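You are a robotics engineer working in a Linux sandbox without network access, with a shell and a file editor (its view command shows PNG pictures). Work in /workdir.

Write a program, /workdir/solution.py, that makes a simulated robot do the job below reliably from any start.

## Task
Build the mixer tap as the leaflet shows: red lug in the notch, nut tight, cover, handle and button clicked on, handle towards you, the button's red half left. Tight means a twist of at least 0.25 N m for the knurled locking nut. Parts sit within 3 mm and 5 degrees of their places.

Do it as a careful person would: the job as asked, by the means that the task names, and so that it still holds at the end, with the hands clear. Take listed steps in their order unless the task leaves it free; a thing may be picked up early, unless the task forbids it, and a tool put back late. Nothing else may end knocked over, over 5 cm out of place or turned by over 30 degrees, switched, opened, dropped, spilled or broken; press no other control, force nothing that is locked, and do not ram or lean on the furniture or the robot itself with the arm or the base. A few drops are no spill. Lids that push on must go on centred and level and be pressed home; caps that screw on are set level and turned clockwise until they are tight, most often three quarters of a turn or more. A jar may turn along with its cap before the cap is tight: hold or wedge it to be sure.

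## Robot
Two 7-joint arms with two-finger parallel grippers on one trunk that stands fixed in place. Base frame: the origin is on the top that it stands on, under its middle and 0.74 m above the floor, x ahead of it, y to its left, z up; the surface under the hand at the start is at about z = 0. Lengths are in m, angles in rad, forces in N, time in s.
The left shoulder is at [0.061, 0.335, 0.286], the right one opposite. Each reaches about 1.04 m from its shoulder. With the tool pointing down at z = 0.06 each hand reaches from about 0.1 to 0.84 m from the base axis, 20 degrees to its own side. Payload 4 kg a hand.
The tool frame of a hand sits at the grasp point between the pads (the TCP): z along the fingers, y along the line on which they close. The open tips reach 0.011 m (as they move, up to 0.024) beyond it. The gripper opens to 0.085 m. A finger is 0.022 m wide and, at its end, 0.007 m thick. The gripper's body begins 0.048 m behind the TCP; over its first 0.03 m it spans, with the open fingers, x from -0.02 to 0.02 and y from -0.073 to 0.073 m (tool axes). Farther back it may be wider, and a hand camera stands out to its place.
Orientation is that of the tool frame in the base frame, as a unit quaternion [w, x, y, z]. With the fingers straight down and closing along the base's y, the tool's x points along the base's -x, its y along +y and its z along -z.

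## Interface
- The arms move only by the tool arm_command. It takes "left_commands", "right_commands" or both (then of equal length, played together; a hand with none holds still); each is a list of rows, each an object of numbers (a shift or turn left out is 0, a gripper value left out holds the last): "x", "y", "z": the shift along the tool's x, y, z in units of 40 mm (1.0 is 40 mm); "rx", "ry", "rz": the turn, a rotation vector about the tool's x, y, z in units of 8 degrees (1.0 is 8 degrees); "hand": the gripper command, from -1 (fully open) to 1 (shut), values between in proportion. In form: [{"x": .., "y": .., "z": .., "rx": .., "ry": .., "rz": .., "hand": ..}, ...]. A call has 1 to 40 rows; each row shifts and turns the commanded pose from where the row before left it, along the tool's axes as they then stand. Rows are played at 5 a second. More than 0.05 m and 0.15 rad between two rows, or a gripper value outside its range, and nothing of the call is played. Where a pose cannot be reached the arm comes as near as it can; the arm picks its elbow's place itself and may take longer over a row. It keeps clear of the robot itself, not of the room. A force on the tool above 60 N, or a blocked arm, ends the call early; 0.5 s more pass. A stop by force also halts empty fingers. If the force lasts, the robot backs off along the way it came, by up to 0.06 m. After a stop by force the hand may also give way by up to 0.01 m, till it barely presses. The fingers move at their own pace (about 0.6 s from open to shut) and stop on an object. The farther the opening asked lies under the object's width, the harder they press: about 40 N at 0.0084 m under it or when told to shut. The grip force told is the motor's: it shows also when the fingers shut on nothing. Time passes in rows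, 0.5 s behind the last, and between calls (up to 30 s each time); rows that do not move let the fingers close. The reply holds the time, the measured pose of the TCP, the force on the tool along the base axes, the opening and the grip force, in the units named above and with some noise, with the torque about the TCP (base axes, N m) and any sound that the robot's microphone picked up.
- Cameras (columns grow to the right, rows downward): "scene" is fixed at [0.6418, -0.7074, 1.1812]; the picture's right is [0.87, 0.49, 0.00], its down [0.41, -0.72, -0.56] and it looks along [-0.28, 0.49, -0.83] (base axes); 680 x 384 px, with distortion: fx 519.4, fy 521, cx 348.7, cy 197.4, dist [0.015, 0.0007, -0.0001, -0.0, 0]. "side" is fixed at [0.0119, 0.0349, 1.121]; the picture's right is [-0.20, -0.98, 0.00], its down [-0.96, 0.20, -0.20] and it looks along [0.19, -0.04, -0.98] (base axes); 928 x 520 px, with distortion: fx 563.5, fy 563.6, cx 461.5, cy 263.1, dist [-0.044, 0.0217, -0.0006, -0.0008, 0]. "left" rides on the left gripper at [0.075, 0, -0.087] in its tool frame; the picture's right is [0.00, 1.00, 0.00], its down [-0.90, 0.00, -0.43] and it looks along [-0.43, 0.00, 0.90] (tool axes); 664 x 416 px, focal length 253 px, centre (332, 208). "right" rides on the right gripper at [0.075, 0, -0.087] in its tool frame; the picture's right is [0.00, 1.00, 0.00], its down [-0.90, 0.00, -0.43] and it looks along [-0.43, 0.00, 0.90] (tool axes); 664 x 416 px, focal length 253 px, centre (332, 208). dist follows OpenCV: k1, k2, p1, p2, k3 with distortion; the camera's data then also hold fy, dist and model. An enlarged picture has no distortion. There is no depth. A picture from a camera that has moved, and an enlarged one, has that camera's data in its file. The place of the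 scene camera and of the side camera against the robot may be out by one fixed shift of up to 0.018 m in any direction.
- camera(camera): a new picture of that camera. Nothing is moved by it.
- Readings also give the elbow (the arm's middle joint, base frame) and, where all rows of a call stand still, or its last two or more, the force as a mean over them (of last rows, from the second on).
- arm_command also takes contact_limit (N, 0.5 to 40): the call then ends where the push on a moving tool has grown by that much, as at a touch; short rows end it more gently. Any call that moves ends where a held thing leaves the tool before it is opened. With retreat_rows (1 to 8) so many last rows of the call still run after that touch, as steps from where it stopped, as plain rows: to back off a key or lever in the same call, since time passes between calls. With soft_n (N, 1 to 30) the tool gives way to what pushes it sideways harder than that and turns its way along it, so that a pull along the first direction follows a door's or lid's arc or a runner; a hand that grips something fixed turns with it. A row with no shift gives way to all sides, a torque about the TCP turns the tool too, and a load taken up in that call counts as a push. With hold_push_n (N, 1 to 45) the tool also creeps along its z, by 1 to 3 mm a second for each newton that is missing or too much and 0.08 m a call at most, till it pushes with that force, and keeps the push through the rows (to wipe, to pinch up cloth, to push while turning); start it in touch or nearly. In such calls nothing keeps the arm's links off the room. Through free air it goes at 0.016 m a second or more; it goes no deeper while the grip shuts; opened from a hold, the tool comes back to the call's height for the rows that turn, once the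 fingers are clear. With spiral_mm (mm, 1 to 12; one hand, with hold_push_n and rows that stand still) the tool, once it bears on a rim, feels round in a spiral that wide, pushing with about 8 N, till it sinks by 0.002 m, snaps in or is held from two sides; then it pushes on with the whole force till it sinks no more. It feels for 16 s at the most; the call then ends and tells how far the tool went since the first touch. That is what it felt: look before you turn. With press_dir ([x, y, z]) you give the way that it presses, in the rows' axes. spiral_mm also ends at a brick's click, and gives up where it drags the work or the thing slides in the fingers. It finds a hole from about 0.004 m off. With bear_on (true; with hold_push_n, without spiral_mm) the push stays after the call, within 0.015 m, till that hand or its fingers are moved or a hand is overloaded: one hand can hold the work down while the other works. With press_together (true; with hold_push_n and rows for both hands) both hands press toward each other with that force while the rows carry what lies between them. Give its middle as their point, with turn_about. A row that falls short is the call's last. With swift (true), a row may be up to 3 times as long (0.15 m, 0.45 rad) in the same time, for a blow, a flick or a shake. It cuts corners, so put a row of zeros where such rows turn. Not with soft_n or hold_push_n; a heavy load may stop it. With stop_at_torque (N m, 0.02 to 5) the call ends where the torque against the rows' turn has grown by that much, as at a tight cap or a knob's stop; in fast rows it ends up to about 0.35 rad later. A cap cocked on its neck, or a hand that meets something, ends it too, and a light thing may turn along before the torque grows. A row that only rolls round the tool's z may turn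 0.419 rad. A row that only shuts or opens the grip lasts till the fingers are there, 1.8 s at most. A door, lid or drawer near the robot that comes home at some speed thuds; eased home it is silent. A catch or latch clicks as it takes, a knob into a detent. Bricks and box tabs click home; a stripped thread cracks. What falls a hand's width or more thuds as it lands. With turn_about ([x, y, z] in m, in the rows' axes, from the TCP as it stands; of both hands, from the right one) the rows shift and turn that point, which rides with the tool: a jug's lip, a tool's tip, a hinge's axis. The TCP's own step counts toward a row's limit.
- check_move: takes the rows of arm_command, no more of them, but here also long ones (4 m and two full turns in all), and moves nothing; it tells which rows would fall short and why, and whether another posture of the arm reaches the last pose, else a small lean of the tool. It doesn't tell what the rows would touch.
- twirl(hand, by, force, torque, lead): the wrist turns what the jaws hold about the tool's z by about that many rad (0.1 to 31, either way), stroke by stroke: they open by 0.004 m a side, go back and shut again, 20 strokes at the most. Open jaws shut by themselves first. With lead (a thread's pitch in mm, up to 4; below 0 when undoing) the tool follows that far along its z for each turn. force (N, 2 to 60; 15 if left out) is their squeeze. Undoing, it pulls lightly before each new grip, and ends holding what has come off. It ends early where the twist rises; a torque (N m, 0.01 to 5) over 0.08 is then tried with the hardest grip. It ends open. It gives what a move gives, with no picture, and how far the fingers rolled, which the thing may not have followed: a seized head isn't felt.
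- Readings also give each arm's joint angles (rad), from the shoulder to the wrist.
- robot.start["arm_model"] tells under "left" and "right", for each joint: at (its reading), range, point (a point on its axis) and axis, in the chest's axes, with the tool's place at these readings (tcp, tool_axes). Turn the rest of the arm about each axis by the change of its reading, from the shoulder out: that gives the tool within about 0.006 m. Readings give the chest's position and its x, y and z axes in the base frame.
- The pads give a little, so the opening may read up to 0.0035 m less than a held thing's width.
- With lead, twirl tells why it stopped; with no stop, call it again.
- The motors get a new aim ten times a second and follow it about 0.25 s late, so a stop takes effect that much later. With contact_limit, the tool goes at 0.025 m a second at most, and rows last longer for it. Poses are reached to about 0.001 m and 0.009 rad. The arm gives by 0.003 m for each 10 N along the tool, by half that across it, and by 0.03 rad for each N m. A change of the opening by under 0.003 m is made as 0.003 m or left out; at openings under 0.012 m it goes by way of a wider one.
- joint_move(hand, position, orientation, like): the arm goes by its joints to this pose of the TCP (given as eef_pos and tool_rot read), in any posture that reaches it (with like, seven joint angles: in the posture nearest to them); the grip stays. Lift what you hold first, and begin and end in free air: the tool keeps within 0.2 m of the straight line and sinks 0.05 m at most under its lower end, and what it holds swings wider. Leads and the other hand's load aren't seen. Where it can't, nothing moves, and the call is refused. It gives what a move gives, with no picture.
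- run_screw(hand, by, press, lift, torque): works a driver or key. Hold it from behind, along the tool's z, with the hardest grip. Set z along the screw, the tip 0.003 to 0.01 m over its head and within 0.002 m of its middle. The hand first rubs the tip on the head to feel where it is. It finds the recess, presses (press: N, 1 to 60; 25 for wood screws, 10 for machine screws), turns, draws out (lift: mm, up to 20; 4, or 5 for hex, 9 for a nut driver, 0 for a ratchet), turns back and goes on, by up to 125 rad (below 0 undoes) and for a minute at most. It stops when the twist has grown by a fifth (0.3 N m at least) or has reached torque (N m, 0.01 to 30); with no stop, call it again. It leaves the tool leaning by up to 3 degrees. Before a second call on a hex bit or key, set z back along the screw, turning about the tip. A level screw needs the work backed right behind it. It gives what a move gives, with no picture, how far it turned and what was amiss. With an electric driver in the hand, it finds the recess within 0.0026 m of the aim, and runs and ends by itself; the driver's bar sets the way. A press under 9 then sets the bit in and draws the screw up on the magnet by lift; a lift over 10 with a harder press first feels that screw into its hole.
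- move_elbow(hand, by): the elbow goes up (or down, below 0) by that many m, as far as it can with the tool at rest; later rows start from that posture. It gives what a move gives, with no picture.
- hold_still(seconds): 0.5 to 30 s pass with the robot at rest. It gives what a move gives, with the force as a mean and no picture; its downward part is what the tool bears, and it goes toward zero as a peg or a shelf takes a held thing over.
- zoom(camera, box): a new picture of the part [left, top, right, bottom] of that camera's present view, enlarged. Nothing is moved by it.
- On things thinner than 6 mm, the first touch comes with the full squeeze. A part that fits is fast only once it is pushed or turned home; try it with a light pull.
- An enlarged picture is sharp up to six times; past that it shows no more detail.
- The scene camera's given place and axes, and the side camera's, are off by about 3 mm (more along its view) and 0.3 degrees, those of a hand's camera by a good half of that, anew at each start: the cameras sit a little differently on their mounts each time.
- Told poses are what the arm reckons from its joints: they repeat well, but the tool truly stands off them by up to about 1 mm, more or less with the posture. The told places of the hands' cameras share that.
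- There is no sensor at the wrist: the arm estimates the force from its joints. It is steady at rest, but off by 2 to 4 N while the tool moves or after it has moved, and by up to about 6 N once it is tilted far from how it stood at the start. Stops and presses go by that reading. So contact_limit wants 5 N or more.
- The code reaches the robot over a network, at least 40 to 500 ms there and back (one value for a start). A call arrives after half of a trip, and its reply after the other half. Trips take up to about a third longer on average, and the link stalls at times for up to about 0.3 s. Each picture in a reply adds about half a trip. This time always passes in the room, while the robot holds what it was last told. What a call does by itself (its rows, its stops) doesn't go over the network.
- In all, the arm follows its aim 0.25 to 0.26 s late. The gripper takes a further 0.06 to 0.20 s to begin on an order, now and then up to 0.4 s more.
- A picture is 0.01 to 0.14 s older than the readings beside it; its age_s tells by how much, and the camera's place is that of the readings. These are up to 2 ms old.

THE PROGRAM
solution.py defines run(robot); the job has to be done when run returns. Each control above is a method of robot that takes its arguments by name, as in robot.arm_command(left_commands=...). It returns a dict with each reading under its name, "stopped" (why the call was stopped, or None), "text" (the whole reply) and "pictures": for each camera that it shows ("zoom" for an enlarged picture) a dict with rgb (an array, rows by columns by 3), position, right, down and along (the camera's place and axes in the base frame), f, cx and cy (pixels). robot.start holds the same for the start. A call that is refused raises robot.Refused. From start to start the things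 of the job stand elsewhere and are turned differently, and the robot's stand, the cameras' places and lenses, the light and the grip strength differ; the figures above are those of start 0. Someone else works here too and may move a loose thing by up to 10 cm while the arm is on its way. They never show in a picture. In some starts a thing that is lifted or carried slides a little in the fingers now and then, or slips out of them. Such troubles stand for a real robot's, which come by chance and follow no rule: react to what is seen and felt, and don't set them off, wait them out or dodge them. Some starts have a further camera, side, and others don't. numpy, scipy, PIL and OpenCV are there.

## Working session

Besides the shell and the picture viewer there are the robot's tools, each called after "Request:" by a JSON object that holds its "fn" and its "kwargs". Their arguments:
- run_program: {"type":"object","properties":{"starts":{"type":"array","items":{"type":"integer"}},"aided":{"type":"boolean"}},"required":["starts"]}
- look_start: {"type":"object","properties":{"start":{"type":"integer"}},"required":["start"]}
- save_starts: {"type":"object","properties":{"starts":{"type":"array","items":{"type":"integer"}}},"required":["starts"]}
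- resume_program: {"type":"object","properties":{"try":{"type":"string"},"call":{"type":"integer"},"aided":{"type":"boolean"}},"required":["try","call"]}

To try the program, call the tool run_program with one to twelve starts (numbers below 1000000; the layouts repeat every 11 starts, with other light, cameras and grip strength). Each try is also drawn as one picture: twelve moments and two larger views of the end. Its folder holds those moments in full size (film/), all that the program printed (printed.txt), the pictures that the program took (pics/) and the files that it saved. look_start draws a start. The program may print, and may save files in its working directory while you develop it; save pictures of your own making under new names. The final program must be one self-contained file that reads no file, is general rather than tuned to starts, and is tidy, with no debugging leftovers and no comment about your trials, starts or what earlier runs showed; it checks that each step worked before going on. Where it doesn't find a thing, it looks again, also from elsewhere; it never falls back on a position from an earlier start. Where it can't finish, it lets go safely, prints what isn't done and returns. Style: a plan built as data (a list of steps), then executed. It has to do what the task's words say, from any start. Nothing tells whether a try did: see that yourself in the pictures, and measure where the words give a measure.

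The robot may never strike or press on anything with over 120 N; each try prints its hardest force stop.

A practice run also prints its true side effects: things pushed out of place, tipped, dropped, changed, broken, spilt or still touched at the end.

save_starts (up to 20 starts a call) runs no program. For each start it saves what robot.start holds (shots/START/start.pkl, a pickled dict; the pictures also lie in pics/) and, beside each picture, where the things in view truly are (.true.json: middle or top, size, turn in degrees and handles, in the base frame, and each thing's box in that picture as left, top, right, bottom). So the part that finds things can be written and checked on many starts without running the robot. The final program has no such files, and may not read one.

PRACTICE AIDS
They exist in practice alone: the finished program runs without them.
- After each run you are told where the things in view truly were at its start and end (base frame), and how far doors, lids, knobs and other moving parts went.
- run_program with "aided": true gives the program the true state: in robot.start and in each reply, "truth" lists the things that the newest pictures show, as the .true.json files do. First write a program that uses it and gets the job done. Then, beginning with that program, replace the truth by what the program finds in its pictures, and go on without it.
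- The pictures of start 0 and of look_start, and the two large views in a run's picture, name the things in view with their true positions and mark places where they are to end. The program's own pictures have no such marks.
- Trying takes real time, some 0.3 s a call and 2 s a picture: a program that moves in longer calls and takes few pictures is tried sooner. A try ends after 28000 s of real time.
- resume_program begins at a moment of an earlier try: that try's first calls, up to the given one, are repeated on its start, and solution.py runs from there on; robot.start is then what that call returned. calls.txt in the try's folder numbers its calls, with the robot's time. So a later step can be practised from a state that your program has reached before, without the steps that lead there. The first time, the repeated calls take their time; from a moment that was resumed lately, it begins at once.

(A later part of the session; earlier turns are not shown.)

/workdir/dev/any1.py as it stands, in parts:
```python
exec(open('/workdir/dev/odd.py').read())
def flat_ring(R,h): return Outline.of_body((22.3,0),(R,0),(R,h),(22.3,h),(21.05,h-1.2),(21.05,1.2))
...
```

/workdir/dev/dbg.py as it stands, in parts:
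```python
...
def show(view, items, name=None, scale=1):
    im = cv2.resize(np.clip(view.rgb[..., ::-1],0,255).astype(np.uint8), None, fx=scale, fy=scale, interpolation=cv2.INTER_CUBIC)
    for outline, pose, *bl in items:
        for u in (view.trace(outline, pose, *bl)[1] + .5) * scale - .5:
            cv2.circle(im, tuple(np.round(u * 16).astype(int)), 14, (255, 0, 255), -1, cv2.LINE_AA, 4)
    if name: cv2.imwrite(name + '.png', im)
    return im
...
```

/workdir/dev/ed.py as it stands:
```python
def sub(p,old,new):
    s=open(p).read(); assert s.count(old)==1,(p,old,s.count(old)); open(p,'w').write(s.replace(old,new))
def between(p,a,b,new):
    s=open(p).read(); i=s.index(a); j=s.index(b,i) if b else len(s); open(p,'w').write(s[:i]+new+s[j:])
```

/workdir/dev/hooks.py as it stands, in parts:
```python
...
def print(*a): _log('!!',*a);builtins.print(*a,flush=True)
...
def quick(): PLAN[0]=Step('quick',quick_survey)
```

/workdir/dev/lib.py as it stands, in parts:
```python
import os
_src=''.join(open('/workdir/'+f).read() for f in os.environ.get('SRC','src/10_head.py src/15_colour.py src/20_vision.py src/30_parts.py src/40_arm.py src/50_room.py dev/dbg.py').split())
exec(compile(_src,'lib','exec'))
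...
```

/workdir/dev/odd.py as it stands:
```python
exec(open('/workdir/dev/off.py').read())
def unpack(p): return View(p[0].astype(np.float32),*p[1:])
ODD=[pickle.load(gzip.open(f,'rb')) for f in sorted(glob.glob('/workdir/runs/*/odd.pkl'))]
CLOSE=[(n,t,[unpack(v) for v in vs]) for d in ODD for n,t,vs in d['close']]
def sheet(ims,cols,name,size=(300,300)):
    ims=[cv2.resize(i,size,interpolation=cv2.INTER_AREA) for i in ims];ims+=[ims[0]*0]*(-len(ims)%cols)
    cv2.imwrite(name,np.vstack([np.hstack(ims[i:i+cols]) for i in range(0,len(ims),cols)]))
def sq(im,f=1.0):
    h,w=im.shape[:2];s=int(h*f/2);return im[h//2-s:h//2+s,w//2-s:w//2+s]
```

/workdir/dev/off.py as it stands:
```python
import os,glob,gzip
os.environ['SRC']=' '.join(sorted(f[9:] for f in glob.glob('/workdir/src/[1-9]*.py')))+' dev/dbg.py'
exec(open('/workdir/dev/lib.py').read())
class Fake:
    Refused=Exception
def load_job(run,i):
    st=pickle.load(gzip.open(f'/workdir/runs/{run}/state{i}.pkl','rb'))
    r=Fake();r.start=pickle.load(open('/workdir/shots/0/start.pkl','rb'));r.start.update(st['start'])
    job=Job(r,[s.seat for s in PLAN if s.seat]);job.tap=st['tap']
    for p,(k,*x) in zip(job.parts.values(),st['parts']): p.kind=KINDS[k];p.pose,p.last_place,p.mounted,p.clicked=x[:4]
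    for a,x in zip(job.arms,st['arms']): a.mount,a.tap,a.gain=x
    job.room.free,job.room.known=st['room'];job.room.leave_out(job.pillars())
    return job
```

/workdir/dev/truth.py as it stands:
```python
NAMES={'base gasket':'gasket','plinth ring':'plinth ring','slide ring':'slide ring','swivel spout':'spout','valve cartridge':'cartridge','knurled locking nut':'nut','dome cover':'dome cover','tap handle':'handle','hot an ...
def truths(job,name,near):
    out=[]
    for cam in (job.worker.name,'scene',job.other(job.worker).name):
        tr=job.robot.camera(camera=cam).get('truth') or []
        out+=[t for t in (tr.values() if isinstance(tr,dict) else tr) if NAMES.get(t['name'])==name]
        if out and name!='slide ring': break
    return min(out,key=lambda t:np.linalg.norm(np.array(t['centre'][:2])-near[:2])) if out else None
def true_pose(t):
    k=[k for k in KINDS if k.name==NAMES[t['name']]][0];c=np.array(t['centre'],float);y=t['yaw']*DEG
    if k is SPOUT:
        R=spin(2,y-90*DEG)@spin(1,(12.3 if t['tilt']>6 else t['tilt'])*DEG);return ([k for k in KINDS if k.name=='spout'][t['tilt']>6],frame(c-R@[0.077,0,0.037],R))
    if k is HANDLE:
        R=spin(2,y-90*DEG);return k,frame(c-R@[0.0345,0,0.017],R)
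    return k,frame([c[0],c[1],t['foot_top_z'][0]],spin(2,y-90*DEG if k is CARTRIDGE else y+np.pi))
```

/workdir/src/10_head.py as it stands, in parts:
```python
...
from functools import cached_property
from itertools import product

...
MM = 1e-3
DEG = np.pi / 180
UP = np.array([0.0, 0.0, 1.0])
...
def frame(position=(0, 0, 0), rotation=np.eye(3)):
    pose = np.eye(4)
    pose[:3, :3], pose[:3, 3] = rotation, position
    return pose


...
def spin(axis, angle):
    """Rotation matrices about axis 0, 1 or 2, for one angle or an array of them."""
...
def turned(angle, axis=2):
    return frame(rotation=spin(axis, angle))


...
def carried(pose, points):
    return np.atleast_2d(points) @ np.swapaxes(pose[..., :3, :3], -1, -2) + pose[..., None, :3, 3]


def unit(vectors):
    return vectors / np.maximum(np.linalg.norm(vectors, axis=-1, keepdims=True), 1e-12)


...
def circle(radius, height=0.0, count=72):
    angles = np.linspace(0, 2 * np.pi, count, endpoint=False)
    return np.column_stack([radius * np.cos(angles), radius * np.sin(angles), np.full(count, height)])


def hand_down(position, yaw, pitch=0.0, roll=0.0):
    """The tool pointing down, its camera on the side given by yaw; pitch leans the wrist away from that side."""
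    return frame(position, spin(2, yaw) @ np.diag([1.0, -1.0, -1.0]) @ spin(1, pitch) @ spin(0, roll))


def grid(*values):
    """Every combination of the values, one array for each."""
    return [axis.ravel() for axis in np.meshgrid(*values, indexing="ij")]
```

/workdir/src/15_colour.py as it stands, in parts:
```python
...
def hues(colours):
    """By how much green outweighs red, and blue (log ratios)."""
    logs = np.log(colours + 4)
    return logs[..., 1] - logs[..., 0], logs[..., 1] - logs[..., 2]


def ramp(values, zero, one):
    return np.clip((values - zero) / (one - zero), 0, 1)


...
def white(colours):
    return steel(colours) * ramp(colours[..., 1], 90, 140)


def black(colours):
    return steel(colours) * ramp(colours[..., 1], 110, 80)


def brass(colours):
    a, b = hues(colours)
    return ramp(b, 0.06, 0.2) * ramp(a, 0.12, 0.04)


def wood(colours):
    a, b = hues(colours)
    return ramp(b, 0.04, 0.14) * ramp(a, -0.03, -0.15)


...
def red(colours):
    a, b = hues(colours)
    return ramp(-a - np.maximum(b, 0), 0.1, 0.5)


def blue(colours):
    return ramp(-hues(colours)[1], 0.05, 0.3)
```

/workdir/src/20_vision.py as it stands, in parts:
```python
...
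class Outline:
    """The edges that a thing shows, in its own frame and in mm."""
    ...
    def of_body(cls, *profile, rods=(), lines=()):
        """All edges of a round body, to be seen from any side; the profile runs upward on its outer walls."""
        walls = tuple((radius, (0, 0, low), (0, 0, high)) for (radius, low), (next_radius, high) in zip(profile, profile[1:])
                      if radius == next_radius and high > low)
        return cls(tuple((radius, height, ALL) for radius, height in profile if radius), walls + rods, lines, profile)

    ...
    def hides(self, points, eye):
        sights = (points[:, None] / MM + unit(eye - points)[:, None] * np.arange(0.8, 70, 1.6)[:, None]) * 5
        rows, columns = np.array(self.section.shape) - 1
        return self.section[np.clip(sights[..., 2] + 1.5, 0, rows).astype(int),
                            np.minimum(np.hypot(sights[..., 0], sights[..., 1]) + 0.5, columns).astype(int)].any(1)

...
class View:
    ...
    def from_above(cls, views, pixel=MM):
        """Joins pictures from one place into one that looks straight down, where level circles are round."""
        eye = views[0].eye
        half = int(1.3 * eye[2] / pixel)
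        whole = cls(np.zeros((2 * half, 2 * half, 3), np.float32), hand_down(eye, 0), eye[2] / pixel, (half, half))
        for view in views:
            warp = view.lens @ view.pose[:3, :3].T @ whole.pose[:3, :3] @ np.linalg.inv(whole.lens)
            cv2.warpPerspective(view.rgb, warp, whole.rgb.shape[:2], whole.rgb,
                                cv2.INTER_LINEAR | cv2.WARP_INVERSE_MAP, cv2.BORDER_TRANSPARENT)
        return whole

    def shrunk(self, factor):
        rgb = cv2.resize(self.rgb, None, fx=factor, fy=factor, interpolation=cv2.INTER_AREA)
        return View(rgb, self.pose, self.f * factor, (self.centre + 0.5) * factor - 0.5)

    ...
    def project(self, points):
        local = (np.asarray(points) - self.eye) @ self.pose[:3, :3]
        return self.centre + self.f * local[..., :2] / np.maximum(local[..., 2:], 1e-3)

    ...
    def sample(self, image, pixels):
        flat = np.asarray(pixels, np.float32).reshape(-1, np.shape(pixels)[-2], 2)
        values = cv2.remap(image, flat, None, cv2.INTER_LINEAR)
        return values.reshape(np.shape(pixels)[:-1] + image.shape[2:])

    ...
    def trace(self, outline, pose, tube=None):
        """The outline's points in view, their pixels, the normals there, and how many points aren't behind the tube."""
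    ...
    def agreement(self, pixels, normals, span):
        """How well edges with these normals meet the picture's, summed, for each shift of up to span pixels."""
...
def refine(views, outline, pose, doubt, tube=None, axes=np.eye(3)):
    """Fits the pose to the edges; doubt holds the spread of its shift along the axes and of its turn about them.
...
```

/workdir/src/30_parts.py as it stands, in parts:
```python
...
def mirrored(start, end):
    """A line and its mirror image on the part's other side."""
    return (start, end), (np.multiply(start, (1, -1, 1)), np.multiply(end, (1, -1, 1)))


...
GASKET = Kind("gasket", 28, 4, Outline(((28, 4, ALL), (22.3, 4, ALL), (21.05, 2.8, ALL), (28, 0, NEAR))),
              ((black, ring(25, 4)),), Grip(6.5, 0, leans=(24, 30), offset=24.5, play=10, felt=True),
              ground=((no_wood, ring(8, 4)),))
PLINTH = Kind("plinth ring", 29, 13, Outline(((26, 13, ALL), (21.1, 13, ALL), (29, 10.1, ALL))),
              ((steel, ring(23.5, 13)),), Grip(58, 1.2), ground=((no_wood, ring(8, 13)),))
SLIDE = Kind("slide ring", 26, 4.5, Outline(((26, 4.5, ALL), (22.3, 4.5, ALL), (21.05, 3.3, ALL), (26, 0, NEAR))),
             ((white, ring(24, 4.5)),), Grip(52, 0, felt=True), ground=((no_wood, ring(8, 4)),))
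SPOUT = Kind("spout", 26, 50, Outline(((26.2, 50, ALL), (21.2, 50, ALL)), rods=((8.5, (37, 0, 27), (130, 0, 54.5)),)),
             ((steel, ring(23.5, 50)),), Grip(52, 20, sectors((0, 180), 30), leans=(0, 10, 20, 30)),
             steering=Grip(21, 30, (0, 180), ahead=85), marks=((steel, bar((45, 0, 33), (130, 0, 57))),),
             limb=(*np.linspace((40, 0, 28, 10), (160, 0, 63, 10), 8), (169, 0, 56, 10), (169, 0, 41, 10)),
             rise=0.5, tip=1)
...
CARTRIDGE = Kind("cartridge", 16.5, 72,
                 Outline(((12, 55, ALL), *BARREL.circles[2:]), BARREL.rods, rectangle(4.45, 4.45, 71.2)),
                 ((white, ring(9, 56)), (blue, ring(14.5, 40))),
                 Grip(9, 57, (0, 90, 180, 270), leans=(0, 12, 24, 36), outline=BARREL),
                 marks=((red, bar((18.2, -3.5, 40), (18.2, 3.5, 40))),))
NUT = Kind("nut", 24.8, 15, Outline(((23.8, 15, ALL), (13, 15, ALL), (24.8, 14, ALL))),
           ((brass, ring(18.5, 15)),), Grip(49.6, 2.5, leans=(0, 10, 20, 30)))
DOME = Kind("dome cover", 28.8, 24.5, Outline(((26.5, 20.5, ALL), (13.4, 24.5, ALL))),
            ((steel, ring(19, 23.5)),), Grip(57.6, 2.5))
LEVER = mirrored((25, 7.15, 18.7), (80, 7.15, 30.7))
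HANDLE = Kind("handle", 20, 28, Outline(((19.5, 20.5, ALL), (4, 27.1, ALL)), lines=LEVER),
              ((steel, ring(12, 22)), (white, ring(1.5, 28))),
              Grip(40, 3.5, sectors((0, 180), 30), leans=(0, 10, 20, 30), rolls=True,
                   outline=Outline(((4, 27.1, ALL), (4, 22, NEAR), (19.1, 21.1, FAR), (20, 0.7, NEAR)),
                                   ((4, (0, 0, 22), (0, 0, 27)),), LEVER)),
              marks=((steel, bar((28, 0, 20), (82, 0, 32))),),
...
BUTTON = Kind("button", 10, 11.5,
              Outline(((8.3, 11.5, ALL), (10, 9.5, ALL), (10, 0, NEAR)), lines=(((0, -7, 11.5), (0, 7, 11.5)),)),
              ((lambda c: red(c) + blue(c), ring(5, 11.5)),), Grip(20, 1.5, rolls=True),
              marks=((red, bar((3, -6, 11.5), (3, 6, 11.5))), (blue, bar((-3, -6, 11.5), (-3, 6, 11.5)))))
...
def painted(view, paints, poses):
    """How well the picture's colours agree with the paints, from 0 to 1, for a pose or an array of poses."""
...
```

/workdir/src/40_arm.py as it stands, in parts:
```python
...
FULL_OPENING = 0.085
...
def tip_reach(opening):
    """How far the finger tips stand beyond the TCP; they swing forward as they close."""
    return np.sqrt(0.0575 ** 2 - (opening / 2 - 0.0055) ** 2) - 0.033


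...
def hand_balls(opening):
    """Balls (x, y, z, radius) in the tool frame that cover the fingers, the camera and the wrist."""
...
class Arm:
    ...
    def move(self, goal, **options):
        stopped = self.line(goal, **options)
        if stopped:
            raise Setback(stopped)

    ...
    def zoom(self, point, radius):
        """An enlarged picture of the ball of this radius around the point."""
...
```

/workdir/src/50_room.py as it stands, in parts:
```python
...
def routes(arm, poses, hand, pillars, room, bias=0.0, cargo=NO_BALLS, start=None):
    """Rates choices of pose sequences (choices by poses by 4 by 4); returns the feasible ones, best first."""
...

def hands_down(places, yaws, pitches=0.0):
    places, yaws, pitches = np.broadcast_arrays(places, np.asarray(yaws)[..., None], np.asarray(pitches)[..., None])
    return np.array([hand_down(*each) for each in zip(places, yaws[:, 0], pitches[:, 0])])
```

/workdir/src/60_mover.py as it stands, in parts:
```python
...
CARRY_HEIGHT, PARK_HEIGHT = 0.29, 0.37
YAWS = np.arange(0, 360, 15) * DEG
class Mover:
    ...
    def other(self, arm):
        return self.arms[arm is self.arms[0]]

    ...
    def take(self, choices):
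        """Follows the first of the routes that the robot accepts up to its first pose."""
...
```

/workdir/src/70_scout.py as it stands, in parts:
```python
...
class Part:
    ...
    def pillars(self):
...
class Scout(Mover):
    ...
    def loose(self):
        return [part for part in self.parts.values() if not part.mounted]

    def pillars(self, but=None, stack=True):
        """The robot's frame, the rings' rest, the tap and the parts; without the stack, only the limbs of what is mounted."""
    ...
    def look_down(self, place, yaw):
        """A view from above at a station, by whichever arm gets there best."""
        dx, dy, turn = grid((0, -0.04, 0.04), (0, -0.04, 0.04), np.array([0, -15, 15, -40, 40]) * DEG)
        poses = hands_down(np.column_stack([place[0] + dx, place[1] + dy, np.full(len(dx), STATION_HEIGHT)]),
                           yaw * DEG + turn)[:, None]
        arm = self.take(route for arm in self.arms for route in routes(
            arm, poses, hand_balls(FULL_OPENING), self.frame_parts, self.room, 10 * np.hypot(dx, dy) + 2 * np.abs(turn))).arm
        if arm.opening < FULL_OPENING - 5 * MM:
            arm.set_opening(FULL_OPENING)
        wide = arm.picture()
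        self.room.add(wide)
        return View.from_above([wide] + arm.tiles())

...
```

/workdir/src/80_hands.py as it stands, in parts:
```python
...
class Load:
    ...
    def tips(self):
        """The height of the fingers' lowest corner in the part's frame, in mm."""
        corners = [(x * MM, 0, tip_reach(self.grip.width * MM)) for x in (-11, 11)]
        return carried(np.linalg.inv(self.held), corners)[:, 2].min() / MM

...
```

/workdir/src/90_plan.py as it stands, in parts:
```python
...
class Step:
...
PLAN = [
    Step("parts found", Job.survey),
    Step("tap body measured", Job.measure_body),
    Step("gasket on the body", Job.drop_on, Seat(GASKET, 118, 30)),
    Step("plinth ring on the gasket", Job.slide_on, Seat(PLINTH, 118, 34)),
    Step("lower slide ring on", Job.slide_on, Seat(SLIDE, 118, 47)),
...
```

View /workdir/my/prof.png

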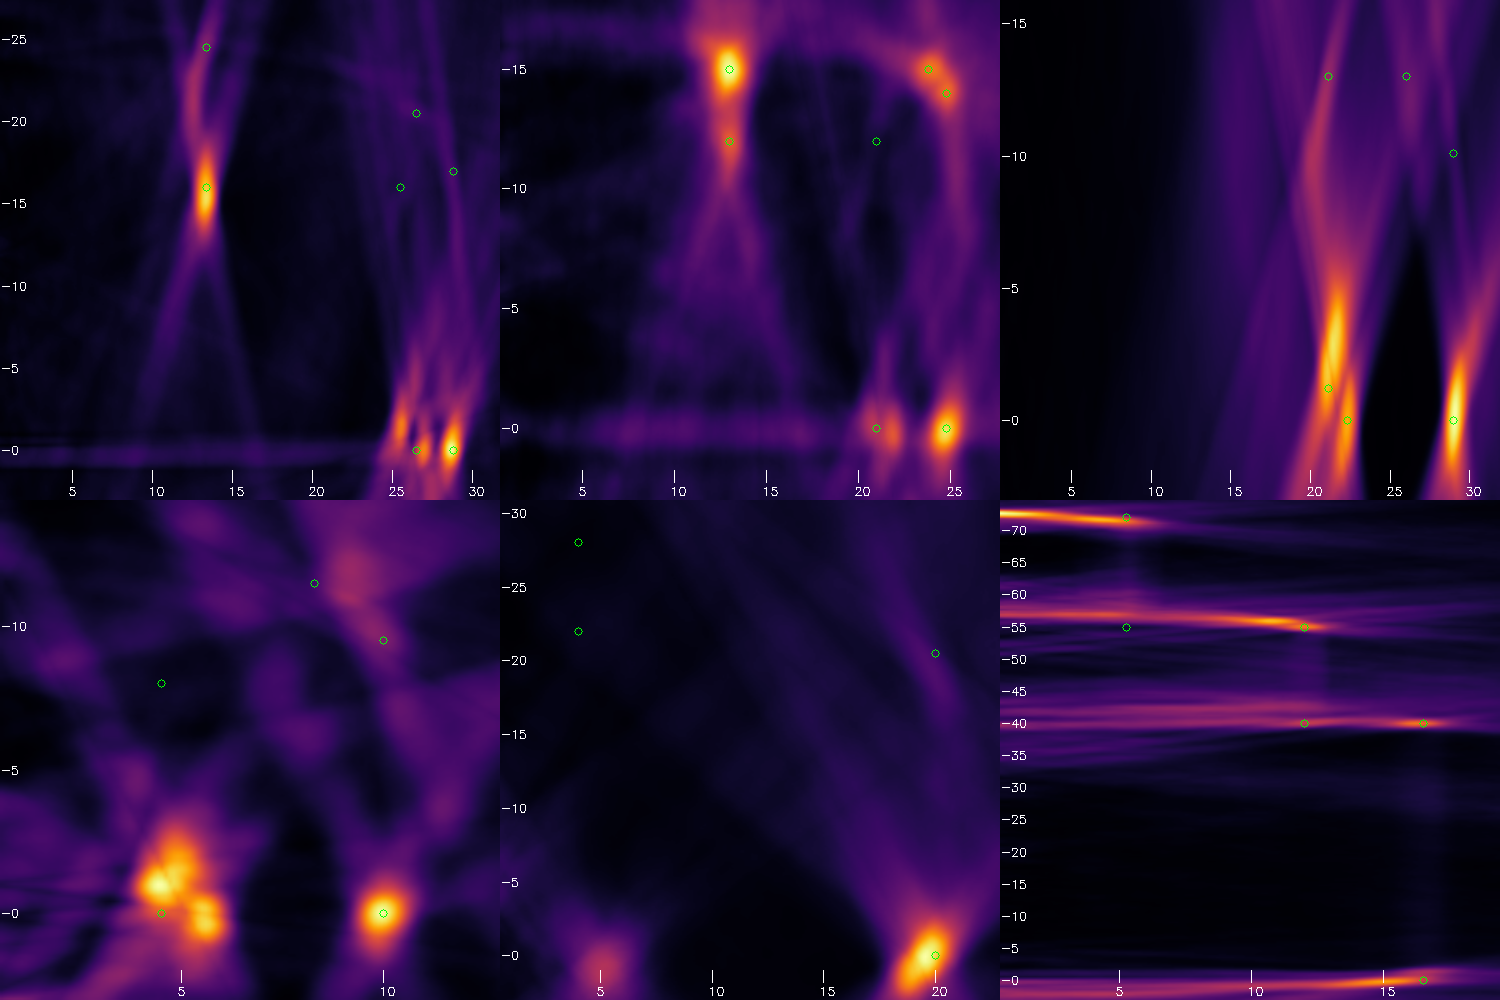

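```bash
cd /workdir; cat > src/35_fallen.py <<'EOF'
# ---------------------------------------------------------------- parts that fell

@dataclass(frozen=True)
class Waist(Grip):
    """A grip from any side, with the pads on the part at the height of tips."""
    leans: tuple = tuple(range(0, 181, 5))

    def poses(self):
        """Tool poses in the part's frame, and how far each has the part from the pads' best spot, in mm."""
        turns, leans, aside, depth = grid(np.array(self.turns) * DEG, np.unique(np.outer(self.leans, (-1, 1))) * DEG,
                                          (-7, 0, 7), (3.5, 8))
        shifts = np.column_stack([aside, np.full(len(aside), self.offset), depth - tip_reach(self.width * MM) / MM])
        tools = hands_down(np.array([self.ahead, 0, self.tips]) * MM, turns, leans)
        tools[:, :3, 3] += (tools[:, :3, :3] @ shifts[..., None])[..., 0] * MM
        return tools, np.hypot(aside, 8 - depth)


@dataclass(frozen=True)
class Solid:
    """How a part looks, and where it can be held, whichever way up it lies."""
    colour: object
    outline: Outline
    waists: tuple
    reversible: bool = False

    @cached_property
    def skin(self):
        """Points on the faces of the round body."""
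        corners = np.array(self.outline.profile) * MM
        faces = zip(corners, np.roll(corners, -1, axis=0))
        return np.vstack([circle(*point, 24) for start, end in faces if start[0] or end[0]
                          for point in np.linspace(start, end, int(np.linalg.norm(end - start) / (3.5 * MM)) + 2)[1:-1]])

    @cached_property
    def corners(self):
        return np.vstack([circle(*corner, 36) for corner in self.outline.profile] + list(self.outline.lines)) * MM


def flat_ring(radius, height):
    return Outline.of_body((22.3, 0), (radius, 0), (radius, height), (22.3, height), (21.05, height - 1.2), (21.05, 1.2))


SOLIDS = {
    GASKET.name: Solid(black, flat_ring(28, 4), (Waist(6.5, 2, leans=(0, 15, 30, 45), offset=24.5, play=10, felt=True),),
                       reversible=True),
    PLINTH.name: Solid(steel, Outline.of_body((22.3, 0), (29, 0), (29, 10.1), (26, 13), (21.1, 13), (21.1, 1.2)),
                       (Waist(58, 5),)),
    SLIDE.name: Solid(white, flat_ring(26, 4.5), (Waist(52, 2.5, felt=True),), reversible=True),
    SPOUT.name: Solid(steel, Outline.of_body((22.3, 0), (26.2, 0), (26.2, 50), (21.2, 50), (21.2, 1.2),
                                             rods=SPOUT.outline.rods), (Waist(52, 25),)),
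    CARTRIDGE.name: Solid(lambda c: blue(c) + white(c) + red(c),
                          Outline.of_body((0, 0), (16.5, 0), (16.5, 40), (12, 40), (12, 55), (5.3, 55.8), (5.3, 72), (0, 72)),
                          (Waist(33, 24, leans=tuple(range(0, 136, 5))), Waist(24, 49, leans=tuple(range(0, 61, 5))))),
    NUT.name: Solid(yellow, Outline.of_body((21.7, 0), (24.8, 0), (24.8, 14), (23.8, 15), (13, 15), (13, 12), (21, 12)),
                    (Waist(49.6, 7),)),
    DOME.name: Solid(steel, Outline.of_body((26.9, 0), (28.8, 0), (28.8, 18), (26.5, 20.5), (13.4, 24.5), (13.4, 15.5),
                                            (25.5, 15.5), (25.5, 1.4)), (Waist(57.6, 8),)),
    HANDLE.name: Solid(steel, Outline.of_body((0, 0), (19.8, 0), (19.8, 20.5), (4, 22), (4, 27.5), (0, 27.5),
                                              lines=LEVER + mirrored((25, 7.15, 12), (86, 7.15, 25.3))), (Waist(40, 10),)),
    BUTTON.name: Solid(lambda c: black(c) + red(c) + blue(c),
                       Outline.of_body((5.6, 0), (10, 0), (10, 9.5), (8.3, 11.5), (0, 11.5), (0, 8), (4.5, 8), (4.5, 1)),
                       (Waist(20, 5),)),
}
EVERY_WAY_UP = [frame(rotation=spin(2, turn) @ spin(1, slope)) for slope in np.arange(0, 181, 15) * DEG
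                for turn in np.linspace(0, 2 * np.pi, max(1, round(24 * np.sin(slope))), endpoint=False)]


def vote(views, outline, guess, pivot, shifts, tube):
    """The guess, moved by the shift for which the views show most of its edges, and its score."""
    score = 0
    for view in views:
        _, pixels, normals, count = view.trace(outline, guess, tube)
        moves = view.project(pivot + shifts) - view.project(pivot)
        span = int(np.abs(moves).max()) + 2
        score = score + view.sample(view.agreement(pixels, normals, span), moves + span) - 0.15 * count
    return score.max(), frame(shifts.reshape(-1, 3)[score.argmax()]) @ guess


def rough_poses(views, solid, spot, reach, levels, tube):
    """Poses of the round body, the likeliest first, with its lowest point near one of the levels above the spot."""
    hub = Outline.of_body(*solid.outline.profile)
    middle = UP * solid.corners[0:1, 2].mean() + UP * max(height for _, height in hub.profile) * MM / 2
    step = np.linalg.norm(spot - views[0].eye) / views[0].f
    across = np.arange(-reach, reach, step)
    shifts = np.stack(np.meshgrid(across, across, np.arange(-5 * MM, 6 * MM, max(2 * step, 2 * MM))), axis=-1)
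    votes = []
    for way_up, level in product(EVERY_WAY_UP, levels):
        centred = way_up @ frame(-middle)
        pivot = spot + UP * (level + 2 * MM - carried(centred, solid.skin)[:, 2].min())
        if centred[2, 2] > -0.01 or not solid.reversible:
            votes.append(vote(views, hub, frame(pivot) @ centred, pivot, shifts.reshape(len(across), -1, 3), tube))
    distinct = []
    for _, pose in sorted(votes, key=lambda each: -each[0]):
        if all(pose[:3, 2] @ other[:3, 2] < 0.92 or np.linalg.norm((pose - other)[:3, 3]) > 10 * step for other in distinct):
            distinct.append(pose)
            yield refine(views, hub, pose, LOOSE, tube)[0]


LOOSE = (3 * MM, 3 * MM, 3 * MM, 0.15, 0.15, 0.15)


def tumbled(views, kind, spot, reach, levels, tube, guesses=()):
    """Fits of a part that lies any way up near the spot, as poses and their qualities, the best first."""
    solid, size = SOLIDS[kind.name], np.hypot(kind.radius, kind.height / 2) * MM
    coarse, finer = ([view.shrunk(min(1, pixels / size * np.linalg.norm(spot - view.eye) / view.f)) for view in views]
                     for pixels in (26, 52))
    fits = []
    for pose in [*guesses, *islice(rough_poses(coarse, solid, spot, reach, levels, tube), 24 if kind.limb else 10)]:
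        if kind.limb:
            limb = Outline(rods=solid.outline.rods[-1:] if kind.outline.rods else (), lines=solid.outline.lines,
                           profile=solid.outline.profile)
            pose = max((vote(coarse, limb, pose @ turned(angle), pose[:3, 3], np.zeros((1, 1, 3)), tube)
                        for angle in np.arange(0, 360, 3) * DEG), key=lambda each: each[0])[1]
        for scale in coarse, finer, views:
            pose, quality = refine(scale, solid.outline, pose, LOOSE, tube)
        shown, unhidden = np.sum([(len(points), count) for points, _, _, count in
                                  (view.trace(solid.outline, pose, tube) for view in views)], axis=0)
        skin = [solid.skin[~solid.outline.hides(solid.skin, carried(np.linalg.inv(pose), view.eye)[0])] for view in views]
        colour = np.mean([painted(view, ((solid.colour, points / MM),), pose) for view, points in zip(views, skin)])
        fits.append((quality * shown - 0.2 * unhidden, pose, quality * shown / max(unhidden, 100), colour))
    return sorted(fits, key=lambda fit: -fit[0])


EOF
python3 - <<'EOF'
exec(open('dev/ed.py').read())
sub('src/10_head.py','import product','import islice, product')
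sub('src/15_colour.py','def wood(','''def yellow(colours):
    return brass(colours) * ramp(hues(colours)[1], 0.5, 0.75)


def wood(''')
s=open('src/50_room.py').read();i=s.index('def hands_down');open('src/50_room.py','w').write(s[:i])
sub('src/10_head.py','def grid(','''def hands_down(places, yaws, pitches=0.0):
    """Poses of the tool pointing down, its camera on the side given by the yaw; the pitch leans the wrist away from it."""
    rotations = spin(2, yaws) @ np.diag([1.0, -1.0, -1.0]) @ spin(1, pitches)
    poses = np.zeros(np.broadcast_shapes(rotations.shape[:-2], np.shape(places)[:-1]) + (4, 4))
    poses[..., :3, :3], poses[..., :3, 3], poses[..., 3, 3] = rotations, places, 1
    return poses


def grid(''')
between('src/10_head.py','def hand_down(','def hands_down(','')
import re
for f in ('src/20_vision.py','src/30_parts.py','src/70_scout.py','dev/w2.py'):
    s=open(f).read();s=s.replace('hand_down(','hands_down(');open(f,'w').write(s)
EOF
grep -n "hands_down" src/*.py | cut -c1-170
cat > dev/w3.py <<'EOF'
import gzip
quick();STOP=3
def pack(v): return (np.clip(v.rgb,0,255).astype(np.uint8),v.pose,v.f,v.centre)
def experiment(job,_):
    data=dict(stations=[],close=[])
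    for part in job.loose()[:3]+job.loose()[3:4]+job.loose()[5:]:
        t=truths(job,part.name,part.pose[:3,3]);name=part.name
        if t is None: continue
        c=np.array(t['centre']) if name!='spout' else part.pose[:3,3]+UP*0.025
        hs,ys=grid((0.1,0.13,0.17,0.21),YAWS)
        poses=np.array([[hands_down(c*[1,1,0]+UP*z,y+d*DEG) for z,d in((CARRY_HEIGHT,0),(h,0),(h,100),(h,200))] for h,y in zip(hs,ys)])
        try: route=job.take(r for arm in job.arms for r in routes(arm,poses,hand_balls(FULL_OPENING),job.pillars(),job.room,8*hs))
        except Setback as e: print(e);continue
        views=[]
        for p in route.poses[1:]:
            route.arm.move(p);views.append(pack(route.arm.zoom(c,{'handle':0.085,'spout':0.13}.get(name,0.06))))
        t['centre']=list(c);data['close'].append((name,t,views))
    pickle.dump(data,gzip.open('odd.pkl','wb',1));raise SystemExit
PLAN[2]=Step('exp',experiment,PLAN[2].seat)
EOF
./mk.sh "$(cat dev/truth.py dev/w3.py)"
```

```text
src/10_head.py:104:def hands_down(places, yaws, pitches=0.0):
src/20_vision.py:78:        whole = cls(np.zeros((2 * half, 2 * half, 3), np.float32), hands_down(eye, 0), eye[2] / pixel, (half, half))
src/30_parts.py:49:        return np.array([hands_down(np.array([self.ahead, 0, height]) * MM, turn, lean)
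src/35_fallen.py:13:        tools = hands_down(np.array([self.ahead, 0, self.tips]) * MM, turns, leans)
src/60_mover.py:39:        poses, hand = hands_down(places, azimuth + turn)[:, None], hand_balls(idle.opening)
src/70_scout.py:74:        poses = hands_down(np.column_stack([place[0] + dx, place[1] + dy, np.full(len(dx), STATION_HEIGHT)]),
src/70_scout.py:144:        poses = np.array([[hands_down(self.tap[:3, 3] + UP * height, yaw + turn * DEG) for turn, height in tour]
src/70_scout.py:191:            tools = hands_down(arm.tap[:3, 3] + aside + UP * (tips + tip_reach(opening)), yaws)
```

Request:
{"fn": "run_program", "kwargs": {"starts": [5,7,9], "aided": true}}

```text
start 5: the program ran to its end; ended at 245 s after 143 calls; force stops 0; side effects: none; picture: runs/052_start5/film.png
truly, at the start (base frame, m): base gasket middle [0.225, 0.331, 0.016], turned -90.0 degrees; plinth ring middle [0.122, 0.163, 0.007], turned -150.0 degrees; slide ring middle [0.225, 0.245, 0.016], turned -90.0 degrees; swivel spout middle [0.088, -0.219, 0.025], turned -104.0 degrees; slide ring middle [0.225, 0.159, 0.016], turned -90.0 degrees; valve cartridge middle [0.473, 0.393, 0.036], turned 137.0 degrees; knurled locking nut middle [0.322, 0.16, 0.008], turned -77.0 degrees; dome cover middle [0.316, -0.38, 0.012], turned -51.0 degrees; tap handle middle [0.37, -0.1, 0.017], turned -78.0 degrees; hot and cold button middle [0.351, -0.183, 0.006], turned -51.0 degrees; mixer tap leaflet middle [0.564, 0.075, 0.133], turned -86.0 degrees; ring rest middle [0.225, 0.245, 0.007], turned -90.0 degrees; tap carton middle [0.63, 0.47, 0.035], turned -86.0 degrees
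truly, at the end (base frame, m): base gasket middle [0.225, 0.331, 0.016], turned -90.0 degrees; plinth ring middle [0.122, 0.163, 0.007], turned -150.0 degrees; slide ring middle [0.225, 0.245, 0.016], turned -90.0 degrees; swivel spout middle [0.088, -0.219, 0.025], turned -104.0 degrees; slide ring middle [0.225, 0.159, 0.016], turned -90.0 degrees; valve cartridge middle [0.473, 0.393, 0.036], turned 137.0 degrees; knurled locking nut middle [0.322, 0.16, 0.008], turned -77.0 degrees; dome cover middle [0.316, -0.38, 0.012], turned -51.0 degrees; tap handle middle [0.37, -0.1, 0.017], turned -78.0 degrees; hot and cold button middle [0.351, -0.183, 0.006], turned -51.0 degrees; prop block middle [0.225, -0.323, 0.017], turned -90.0 degrees; mixer tap leaflet middle [0.564, 0.075, 0.133], turned -86.0 degrees; ring rest middle [0.225, 0.245, 0.007], turned -90.0 degrees; hose carton middle [0.64, -0.47, 0.025], turned -95.0 degrees

start 7: the program ran to its end; ended at 256 s after 134 calls; force stops 0; side effects: none; picture: runs/052_start7/film.png
truly, at the start (base frame, m): base gasket middle [0.404, 0.308, 0.016], turned -118.0 degrees; plinth ring middle [0.132, 0.243, 0.007], turned 76.0 degrees; slide ring middle [0.364, 0.232, 0.016], turned -118.0 degrees; swivel spout middle [-0.072, 0.119, 0.025], turned -33.0 degrees; slide ring middle [0.324, 0.156, 0.016], turned -118.0 degrees; valve cartridge middle [0.446, 0.14, 0.036], turned 169.0 degrees; knurled locking nut middle [0.329, 0.354, 0.008], turned -90.0 degrees; dome cover middle [0.071, -0.191, 0.012], turned -142.0 degrees; tap handle middle [0.238, -0.029, 0.017], turned 165.0 degrees; hot and cold button middle [0.098, -0.09, 0.006], turned 118.0 degrees; mixer tap leaflet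 middle [0.424, -0.089, 0.133], turned -136.0 degrees; ring rest middle [0.364, 0.232, 0.007], turned -118.0 degrees
truly, at the end (base frame, m): base gasket middle [0.404, 0.308, 0.016], turned -118.0 degrees; plinth ring middle [0.132, 0.243, 0.007], turned 76.0 degrees; slide ring middle [0.364, 0.232, 0.016], turned -118.0 degrees; swivel spout middle [-0.072, 0.119, 0.025], turned -33.0 degrees; slide ring middle [0.324, 0.156, 0.016], turned -118.0 degrees; valve cartridge middle [0.446, 0.14, 0.036], turned 169.0 degrees; knurled locking nut middle [0.329, 0.354, 0.008], turned -90.0 degrees; dome cover middle [0.071, -0.191, 0.012], turned -142.0 degrees; tap handle middle [0.238, -0.029, 0.017], turned 165.0 degrees; hot and cold button middle [0.098, -0.09, 0.006], turned 118.0 degrees; prop block middle [-0.069, -0.105, 0.017], turned -135.0 degrees; mixer tap leaflet middle [0.424, -0.089, 0.133], turned -136.0 degrees; hose carton middle [0.12, -0.502, 0.025], turned -140.0 degrees; ring rest middle [0.364, 0.232, 0.007], turned -118.0 degrees
no way there is clear

start 9: the program ran to its end; ended at 255 s after 124 calls; force stops 0; side effects: none; picture: runs/052_start9/film.png
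truly, at the start (base frame, m): base gasket middle [0.17, 0.272, 0.016], turned -77.0 degrees; plinth ring middle [0.115, -0.091, 0.007], turned -124.0 degrees; slide ring middle [0.189, 0.188, 0.016], turned -77.0 degrees; swivel spout middle [0.222, -0.285, 0.025], turned 15.0 degrees; slide ring middle [0.208, 0.104, 0.016], turned -77.0 degrees; valve cartridge middle [0.107, 0.022, 0.036], turned -150.0 degrees; knurled locking nut middle [0.317, 0.183, 0.008], turned 71.0 degrees; dome cover middle [0.411, -0.333, 0.012], turned -119.0 degrees; tap handle middle [0.312, -0.291, 0.017], turned 2.0 degrees; hot and cold button middle [0.367, -0.241, 0.006], turned -15.0 degrees; mixer tap leaflet middle [0.503, -0.03, 0.133], turned -87.0 degrees; tap carton middle [0.63, 0.37, 0.035], turned -86.0 degrees; ring rest middle [0.189, 0.188, 0.007], turned -77.0 degrees
truly, at the end (base frame, m): base gasket middle [0.17, 0.272, 0.016], turned -77.0 degrees; plinth ring middle [0.115, -0.091, 0.007], turned -124.0 degrees; slide ring middle [0.189, 0.188, 0.016], turned -77.0 degrees; swivel spout middle [0.222, -0.285, 0.025], turned 15.0 degrees; slide ring middle [0.208, 0.104, 0.016], turned -77.0 degrees; valve cartridge middle [0.107, 0.022, 0.036], turned -150.0 degrees; dome cover middle [0.411, -0.333, 0.012], turned -119.0 degrees; tap handle middle [0.312, -0.291, 0.017], turned 2.0 degrees; hot and cold button middle [0.367, -0.241, 0.006], turned -15.0 degrees; prop block middle [0.225, -0.423, 0.017], turned -90.0 degrees; mixer tap leaflet middle [0.503, -0.03, 0.133], turned -87.0 degrees; ring rest middle [0.189, 0.188, 0.007], turned -77.0 degrees; hose carton middle [0.64, -0.57, 0.025], turned -95.0 degrees
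no way there is clear
```

```bash
cd /workdir; python3 - <<'EOF'
exec(open('dev/ed.py').read())
between('src/35_fallen.py','            limb = Outline(rods','            pose = max((vote','            limb = replace(solid.outline, circles=solid.outline.circles[:1])\n')
EOF
python3 dev/any3.py
```

```text
0 gasket 177 6s s598 q0.75 c0.92 t4 z-0 | s62 q0.26 c0.72 t27 z-6 | s42 q0.24 c0.72 t26 z-6
1 plinth ring 180 9s s574 q0.77 c0.50 t180 z-0 | s127 q0.33 c0.88 t179 z11 | s71 q0.27 c0.73 t9 z0
2 cartridge 90 7s s342 q0.64 c0.81 t90 z0 | s154 q0.42 c0.60 t90 z0 | s-2 q0.20 c0.57 t131 z-6
3 nut 180 10s s485 q0.67 c0.68 t180 z0 | s93 q0.29 c0.82 t158 z-3 | s86 q0.29 c0.67 t29 z-8
4 dome cover 180 10s s736 q0.74 c0.75 t180 z0 | s172 q0.33 c0.83 t165 z0 | s163 q0.32 c0.89 t159 z3
5 handle 161 49s s254 q0.52 c0.78 t161 z-0 | s180 q0.45 c0.83 t172 z-0 | s164 q0.38 c0.79 t19 z1
6 button 101 12s s124 q0.55 c0.65 t100 z29 | s49 q0.36 c0.58 t81 z29 | s42 q0.31 c0.71 t117 z24
7 gasket 0 7s s543 q0.70 c0.89 t0 z13 | s208 q0.39 c0.76 t23 z5 | s189 q0.37 c0.70 t27 z6
8 plinth ring 180 8s s601 q0.80 c0.47 t179 z-1 | s143 q0.35 c0.61 t166 z-4 | s135 q0.33 c0.87 t179 z10
9 cartridge 90 7s s170 q0.42 c0.67 t88 z-2 | s18 q0.22 c0.65 t90 z-1 | s9 q0.22 c0.61 t159 z-6
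10 nut 40 10s s430 q0.66 c0.75 t40 z-1 | s64 q0.27 c0.76 t122 z1 | s40 q0.25 c0.70 t20 z-3
11 dome cover 109 9s s479 q0.62 c0.70 t109 z-2 | s75 q0.29 c0.52 t64 z-3 | s14 q0.22 c0.60 t26 z2
12 handle 90 41s s77 q0.30 c0.26 t170 z10 | s15 q0.22 c0.36 t162 z26 | s13 q0.22 c0.93 t110 z-9
13 gasket 0 6s s659 q0.80 c0.96 t0 z18 | s110 q0.33 c0.20 t70 z-2 | s102 q0.29 c0.64 t32 z4
14 plinth ring 174 8s s325 q0.52 c0.60 t174 z1 | s157 q0.36 c0.67 t158 z-6 | s117 q0.31 c0.86 t10 z4
15 cartridge 90 7s s304 q0.61 c0.82 t89 z-1 | s30 q0.25 c0.66 t126 z-2 | s5 q0.21 c0.63 t114 z11
16 nut 90 9s s349 q0.63 c0.56 t90 z0 | s138 q0.37 c0.55 t90 z1 | s-20 q0.18 c0.44 t127 z3
17 dome cover 169 9s s694 q0.73 c0.71 t169 z1 | s213 q0.36 c0.84 t161 z0 | s170 q0.39 c0.71 t15 z4
18 handle 176 43s s302 q0.58 c0.83 t177 z-1 | s193 q0.41 c0.84 t1 z6 | s184 q0.40 c0.84 t3 z6
19 button 180 11s s182 q0.66 c0.80 t179 z-1 | s98 q0.52 c0.72 t0 z2 | s96 q0.52 c0.72 t0 z2
20 gasket 0 6s s584 q0.74 c0.90 t0 z14 | s170 q0.36 c0.77 t24 z4 | s91 q0.28 c0.62 t9 z22
21 plinth ring 0 9s s653 q0.80 c0.54 t0 z-0 | s206 q0.41 c0.52 t178 z-4 | s99 q0.29 c0.69 t21 z-4
22 slide ring 0 6s s579 q0.72 c0.94 t0 z14 | s186 q0.37 c0.60 t45 z-4 | s143 q0.34 c0.66 t30 z-2
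23 spout 12 33s s564 q0.75 c0.34 t12 z-1 | s436 q0.56 c0.34 t168 z-1 | s337 q0.48 c0.41 t162 z-2
24 cartridge 0 7s s431 q0.67 c0.75 t0 z1 | s222 q0.45 c0.71 t6 z-1 | s54 q0.32 c0.62 t175 z7
25 nut 0 9s s424 q0.66 c0.49 t0 z-0 | s68 q0.27 c0.63 t160 z-2 | s61 q0.26 c0.60 t159 z-0
26 dome cover 0 9s s430 q0.66 c0.56 t0 z-0 | s174 q0.33 c0.67 t178 z-6 | s86 q0.30 c0.65 t16 z-1
27 handle 0 39s s428 q0.66 c0.77 t0 z-1 | s272 q0.49 c0.80 t2 z4 | s210 q0.47 c0.82 t158 z-7
28 button 0 10s s208 q0.89 c0.71 t1 z-0 | s78 q0.46 c0.78 t19 z-3 | s75 q0.45 c0.80 t18 z-0
29 gasket 0 6s s682 q0.81 c0.85 t0 z15 | s148 q0.34 c0.69 t26 z4 | s146 q0.33 c0.54 t45 z-4
30 slide ring 0 6s s589 q0.73 c0.87 t0 z14 | s147 q0.34 c0.66 t21 z8 | s110 q0.30 c0.62 t25 z4
31 spout 12 34s s467 q0.67 c0.12 t13 z-1 | s389 q0.53 c0.13 t167 z-1 | s373 q0.52 c0.12 t167 z-1
32 cartridge 0 7s s310 q0.56 c0.78 t0 z-0 | s80 q0.29 c0.77 t2 z3 | s7 q0.21 c0.50 t24 z-1
33 nut 0 9s s422 q0.66 c0.48 t1 z1 | s45 q0.24 c0.60 t156 z-4 | s41 q0.24 c0.56 t153 z-3
34 dome cover 0 9s s342 q0.57 c0.53 t1 z-0 | s144 q0.31 c0.48 t178 z15 | s84 q0.29 c0.60 t20 z-9
35 handle 0 39s s338 q0.58 c0.78 t0 z-0 | s223 q0.50 c0.88 t156 z-5 | s182 q0.41 c0.86 t9 z-2
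36 button 0 10s s204 q0.87 c0.72 t0 z1 | s66 q0.37 c0.84 t167 z-3 | s51 q0.33 c0.89 t127 z-5
37 plinth ring 0 8s s458 q0.62 c0.48 t0 z-1 | s82 q0.28 c0.57 t21 z-5 | s79 q0.28 c0.73 t173 z6
38 slide ring 0 6s s601 q0.74 c0.92 t0 z13 | s201 q0.39 c0.59 t30 z1 | s196 q0.38 c0.63 t40 z-4
39 spout 12 34s s528 q0.70 c0.23 t12 z-1 | s416 q0.54 c0.25 t167 z-0 | s201 q0.37 c0.27 t170 z-0
40 cartridge 0 7s s403 q0.66 c0.79 t0 z0 | s98 q0.31 c0.71 t1 z15 | s14 q0.23 c0.50 t161 z-0
41 nut 0 9s s460 q0.70 c0.51 t0 z-1 | s66 q0.26 c0.61 t153 z-4 | s65 q0.26 c0.62 t158 z-1
42 dome cover 0 10s s446 q0.68 c0.56 t0 z-1 | s89 q0.27 c0.53 t178 z14 | s76 q0.29 c0.67 t16 z-1
43 handle 0 41s s278 q0.51 c0.80 t4 z-2 | s247 q0.47 c0.79 t7 z-2 | s196 q0.41 c0.76 t10 z-4
44 button 0 10s s198 q0.86 c0.77 t1 z-1 | s70 q0.38 c0.91 t131 z-7 | s65 q0.43 c0.82 t24 z-4
```

```bash
cd /workdir; cat > dev/any4.py <<'EOF'
exec(open('/workdir/dev/odd.py').read())
so=SOLIDS['handle'];hub=Outline.of_body(*so.outline.profile)
sl=12.3*DEG;ex=np.array([np.cos(sl),0,np.sin(sl)]);ez=np.array([-np.sin(sl),0,np.cos(sl)]);o=np.array([25,0,18.7])
ims=[];pics=[]
for idx in ((5,18),(27,35,43)):
  ys=np.arange(-11,11,.1);ws=np.arange(-14,5,.1);heat=np.zeros((len(ws),len(ys)))
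  for i in idx:
    n,t,vs=CLOSE[i]
    P=tumbled(vs,HANDLE,np.array(t['centre'])*[1,1,0],45*MM,(0,),None)[0][1]
    pics+=[sq(show(v,[(so.outline,P)]),1) for v in vs[:2]]
    for v in vs:
        for s in np.arange(3,55,3):
            Y,W=np.meshgrid(ys,ws);p=carried(P,(o+s*ex+Y[...,None]*[0,1,0]+W[...,None]*ez).reshape(-1,3)*MM)
            px=v.project(p);tn=unit(v.project(p+P[:3,:3]@ex*1e-4)-px)
            ac,dn=(v.sample(q,px.reshape(len(ws),-1,2)).reshape(-1,3) for q in v.slopes)
            g=np.linalg.norm(ac*tn[:,1:]-dn*tn[:,:1],axis=1);q=np.linalg.norm(ac*tn[:,:1]+dn*tn[:,1:],axis=1)
            heat+=(g/(g+3*q+20)).reshape(heat.shape)
  im=cv2.applyColorMap(np.uint8(255*((heat-heat.min())/np.ptp(heat))**1.5),cv2.COLORMAP_INFERNO);im=cv2.resize(im,(400,400))[::-1].copy()
  f=lambda r,z:(int((r-ys[0])/np.ptp(ys)*400),int(400-(z-ws[0])/np.ptp(ws)*400))
  for z in range(-14,5,2): cv2.putText(im,str(z),(0,f(0,z)[1]+4),0,0.4,(255,255,255))
  for r,z in ((7.15,0),(-7.15,0),(7.15,-6.5),(-7.15,-6.5)): cv2.circle(im,f(r,z),4,(0,255,0))
  ims.append(im)
sheet(ims+pics,4,'my/prof.png',(400,400))
EOF
python3 dev/any4.py
```

```text
(no output)
```

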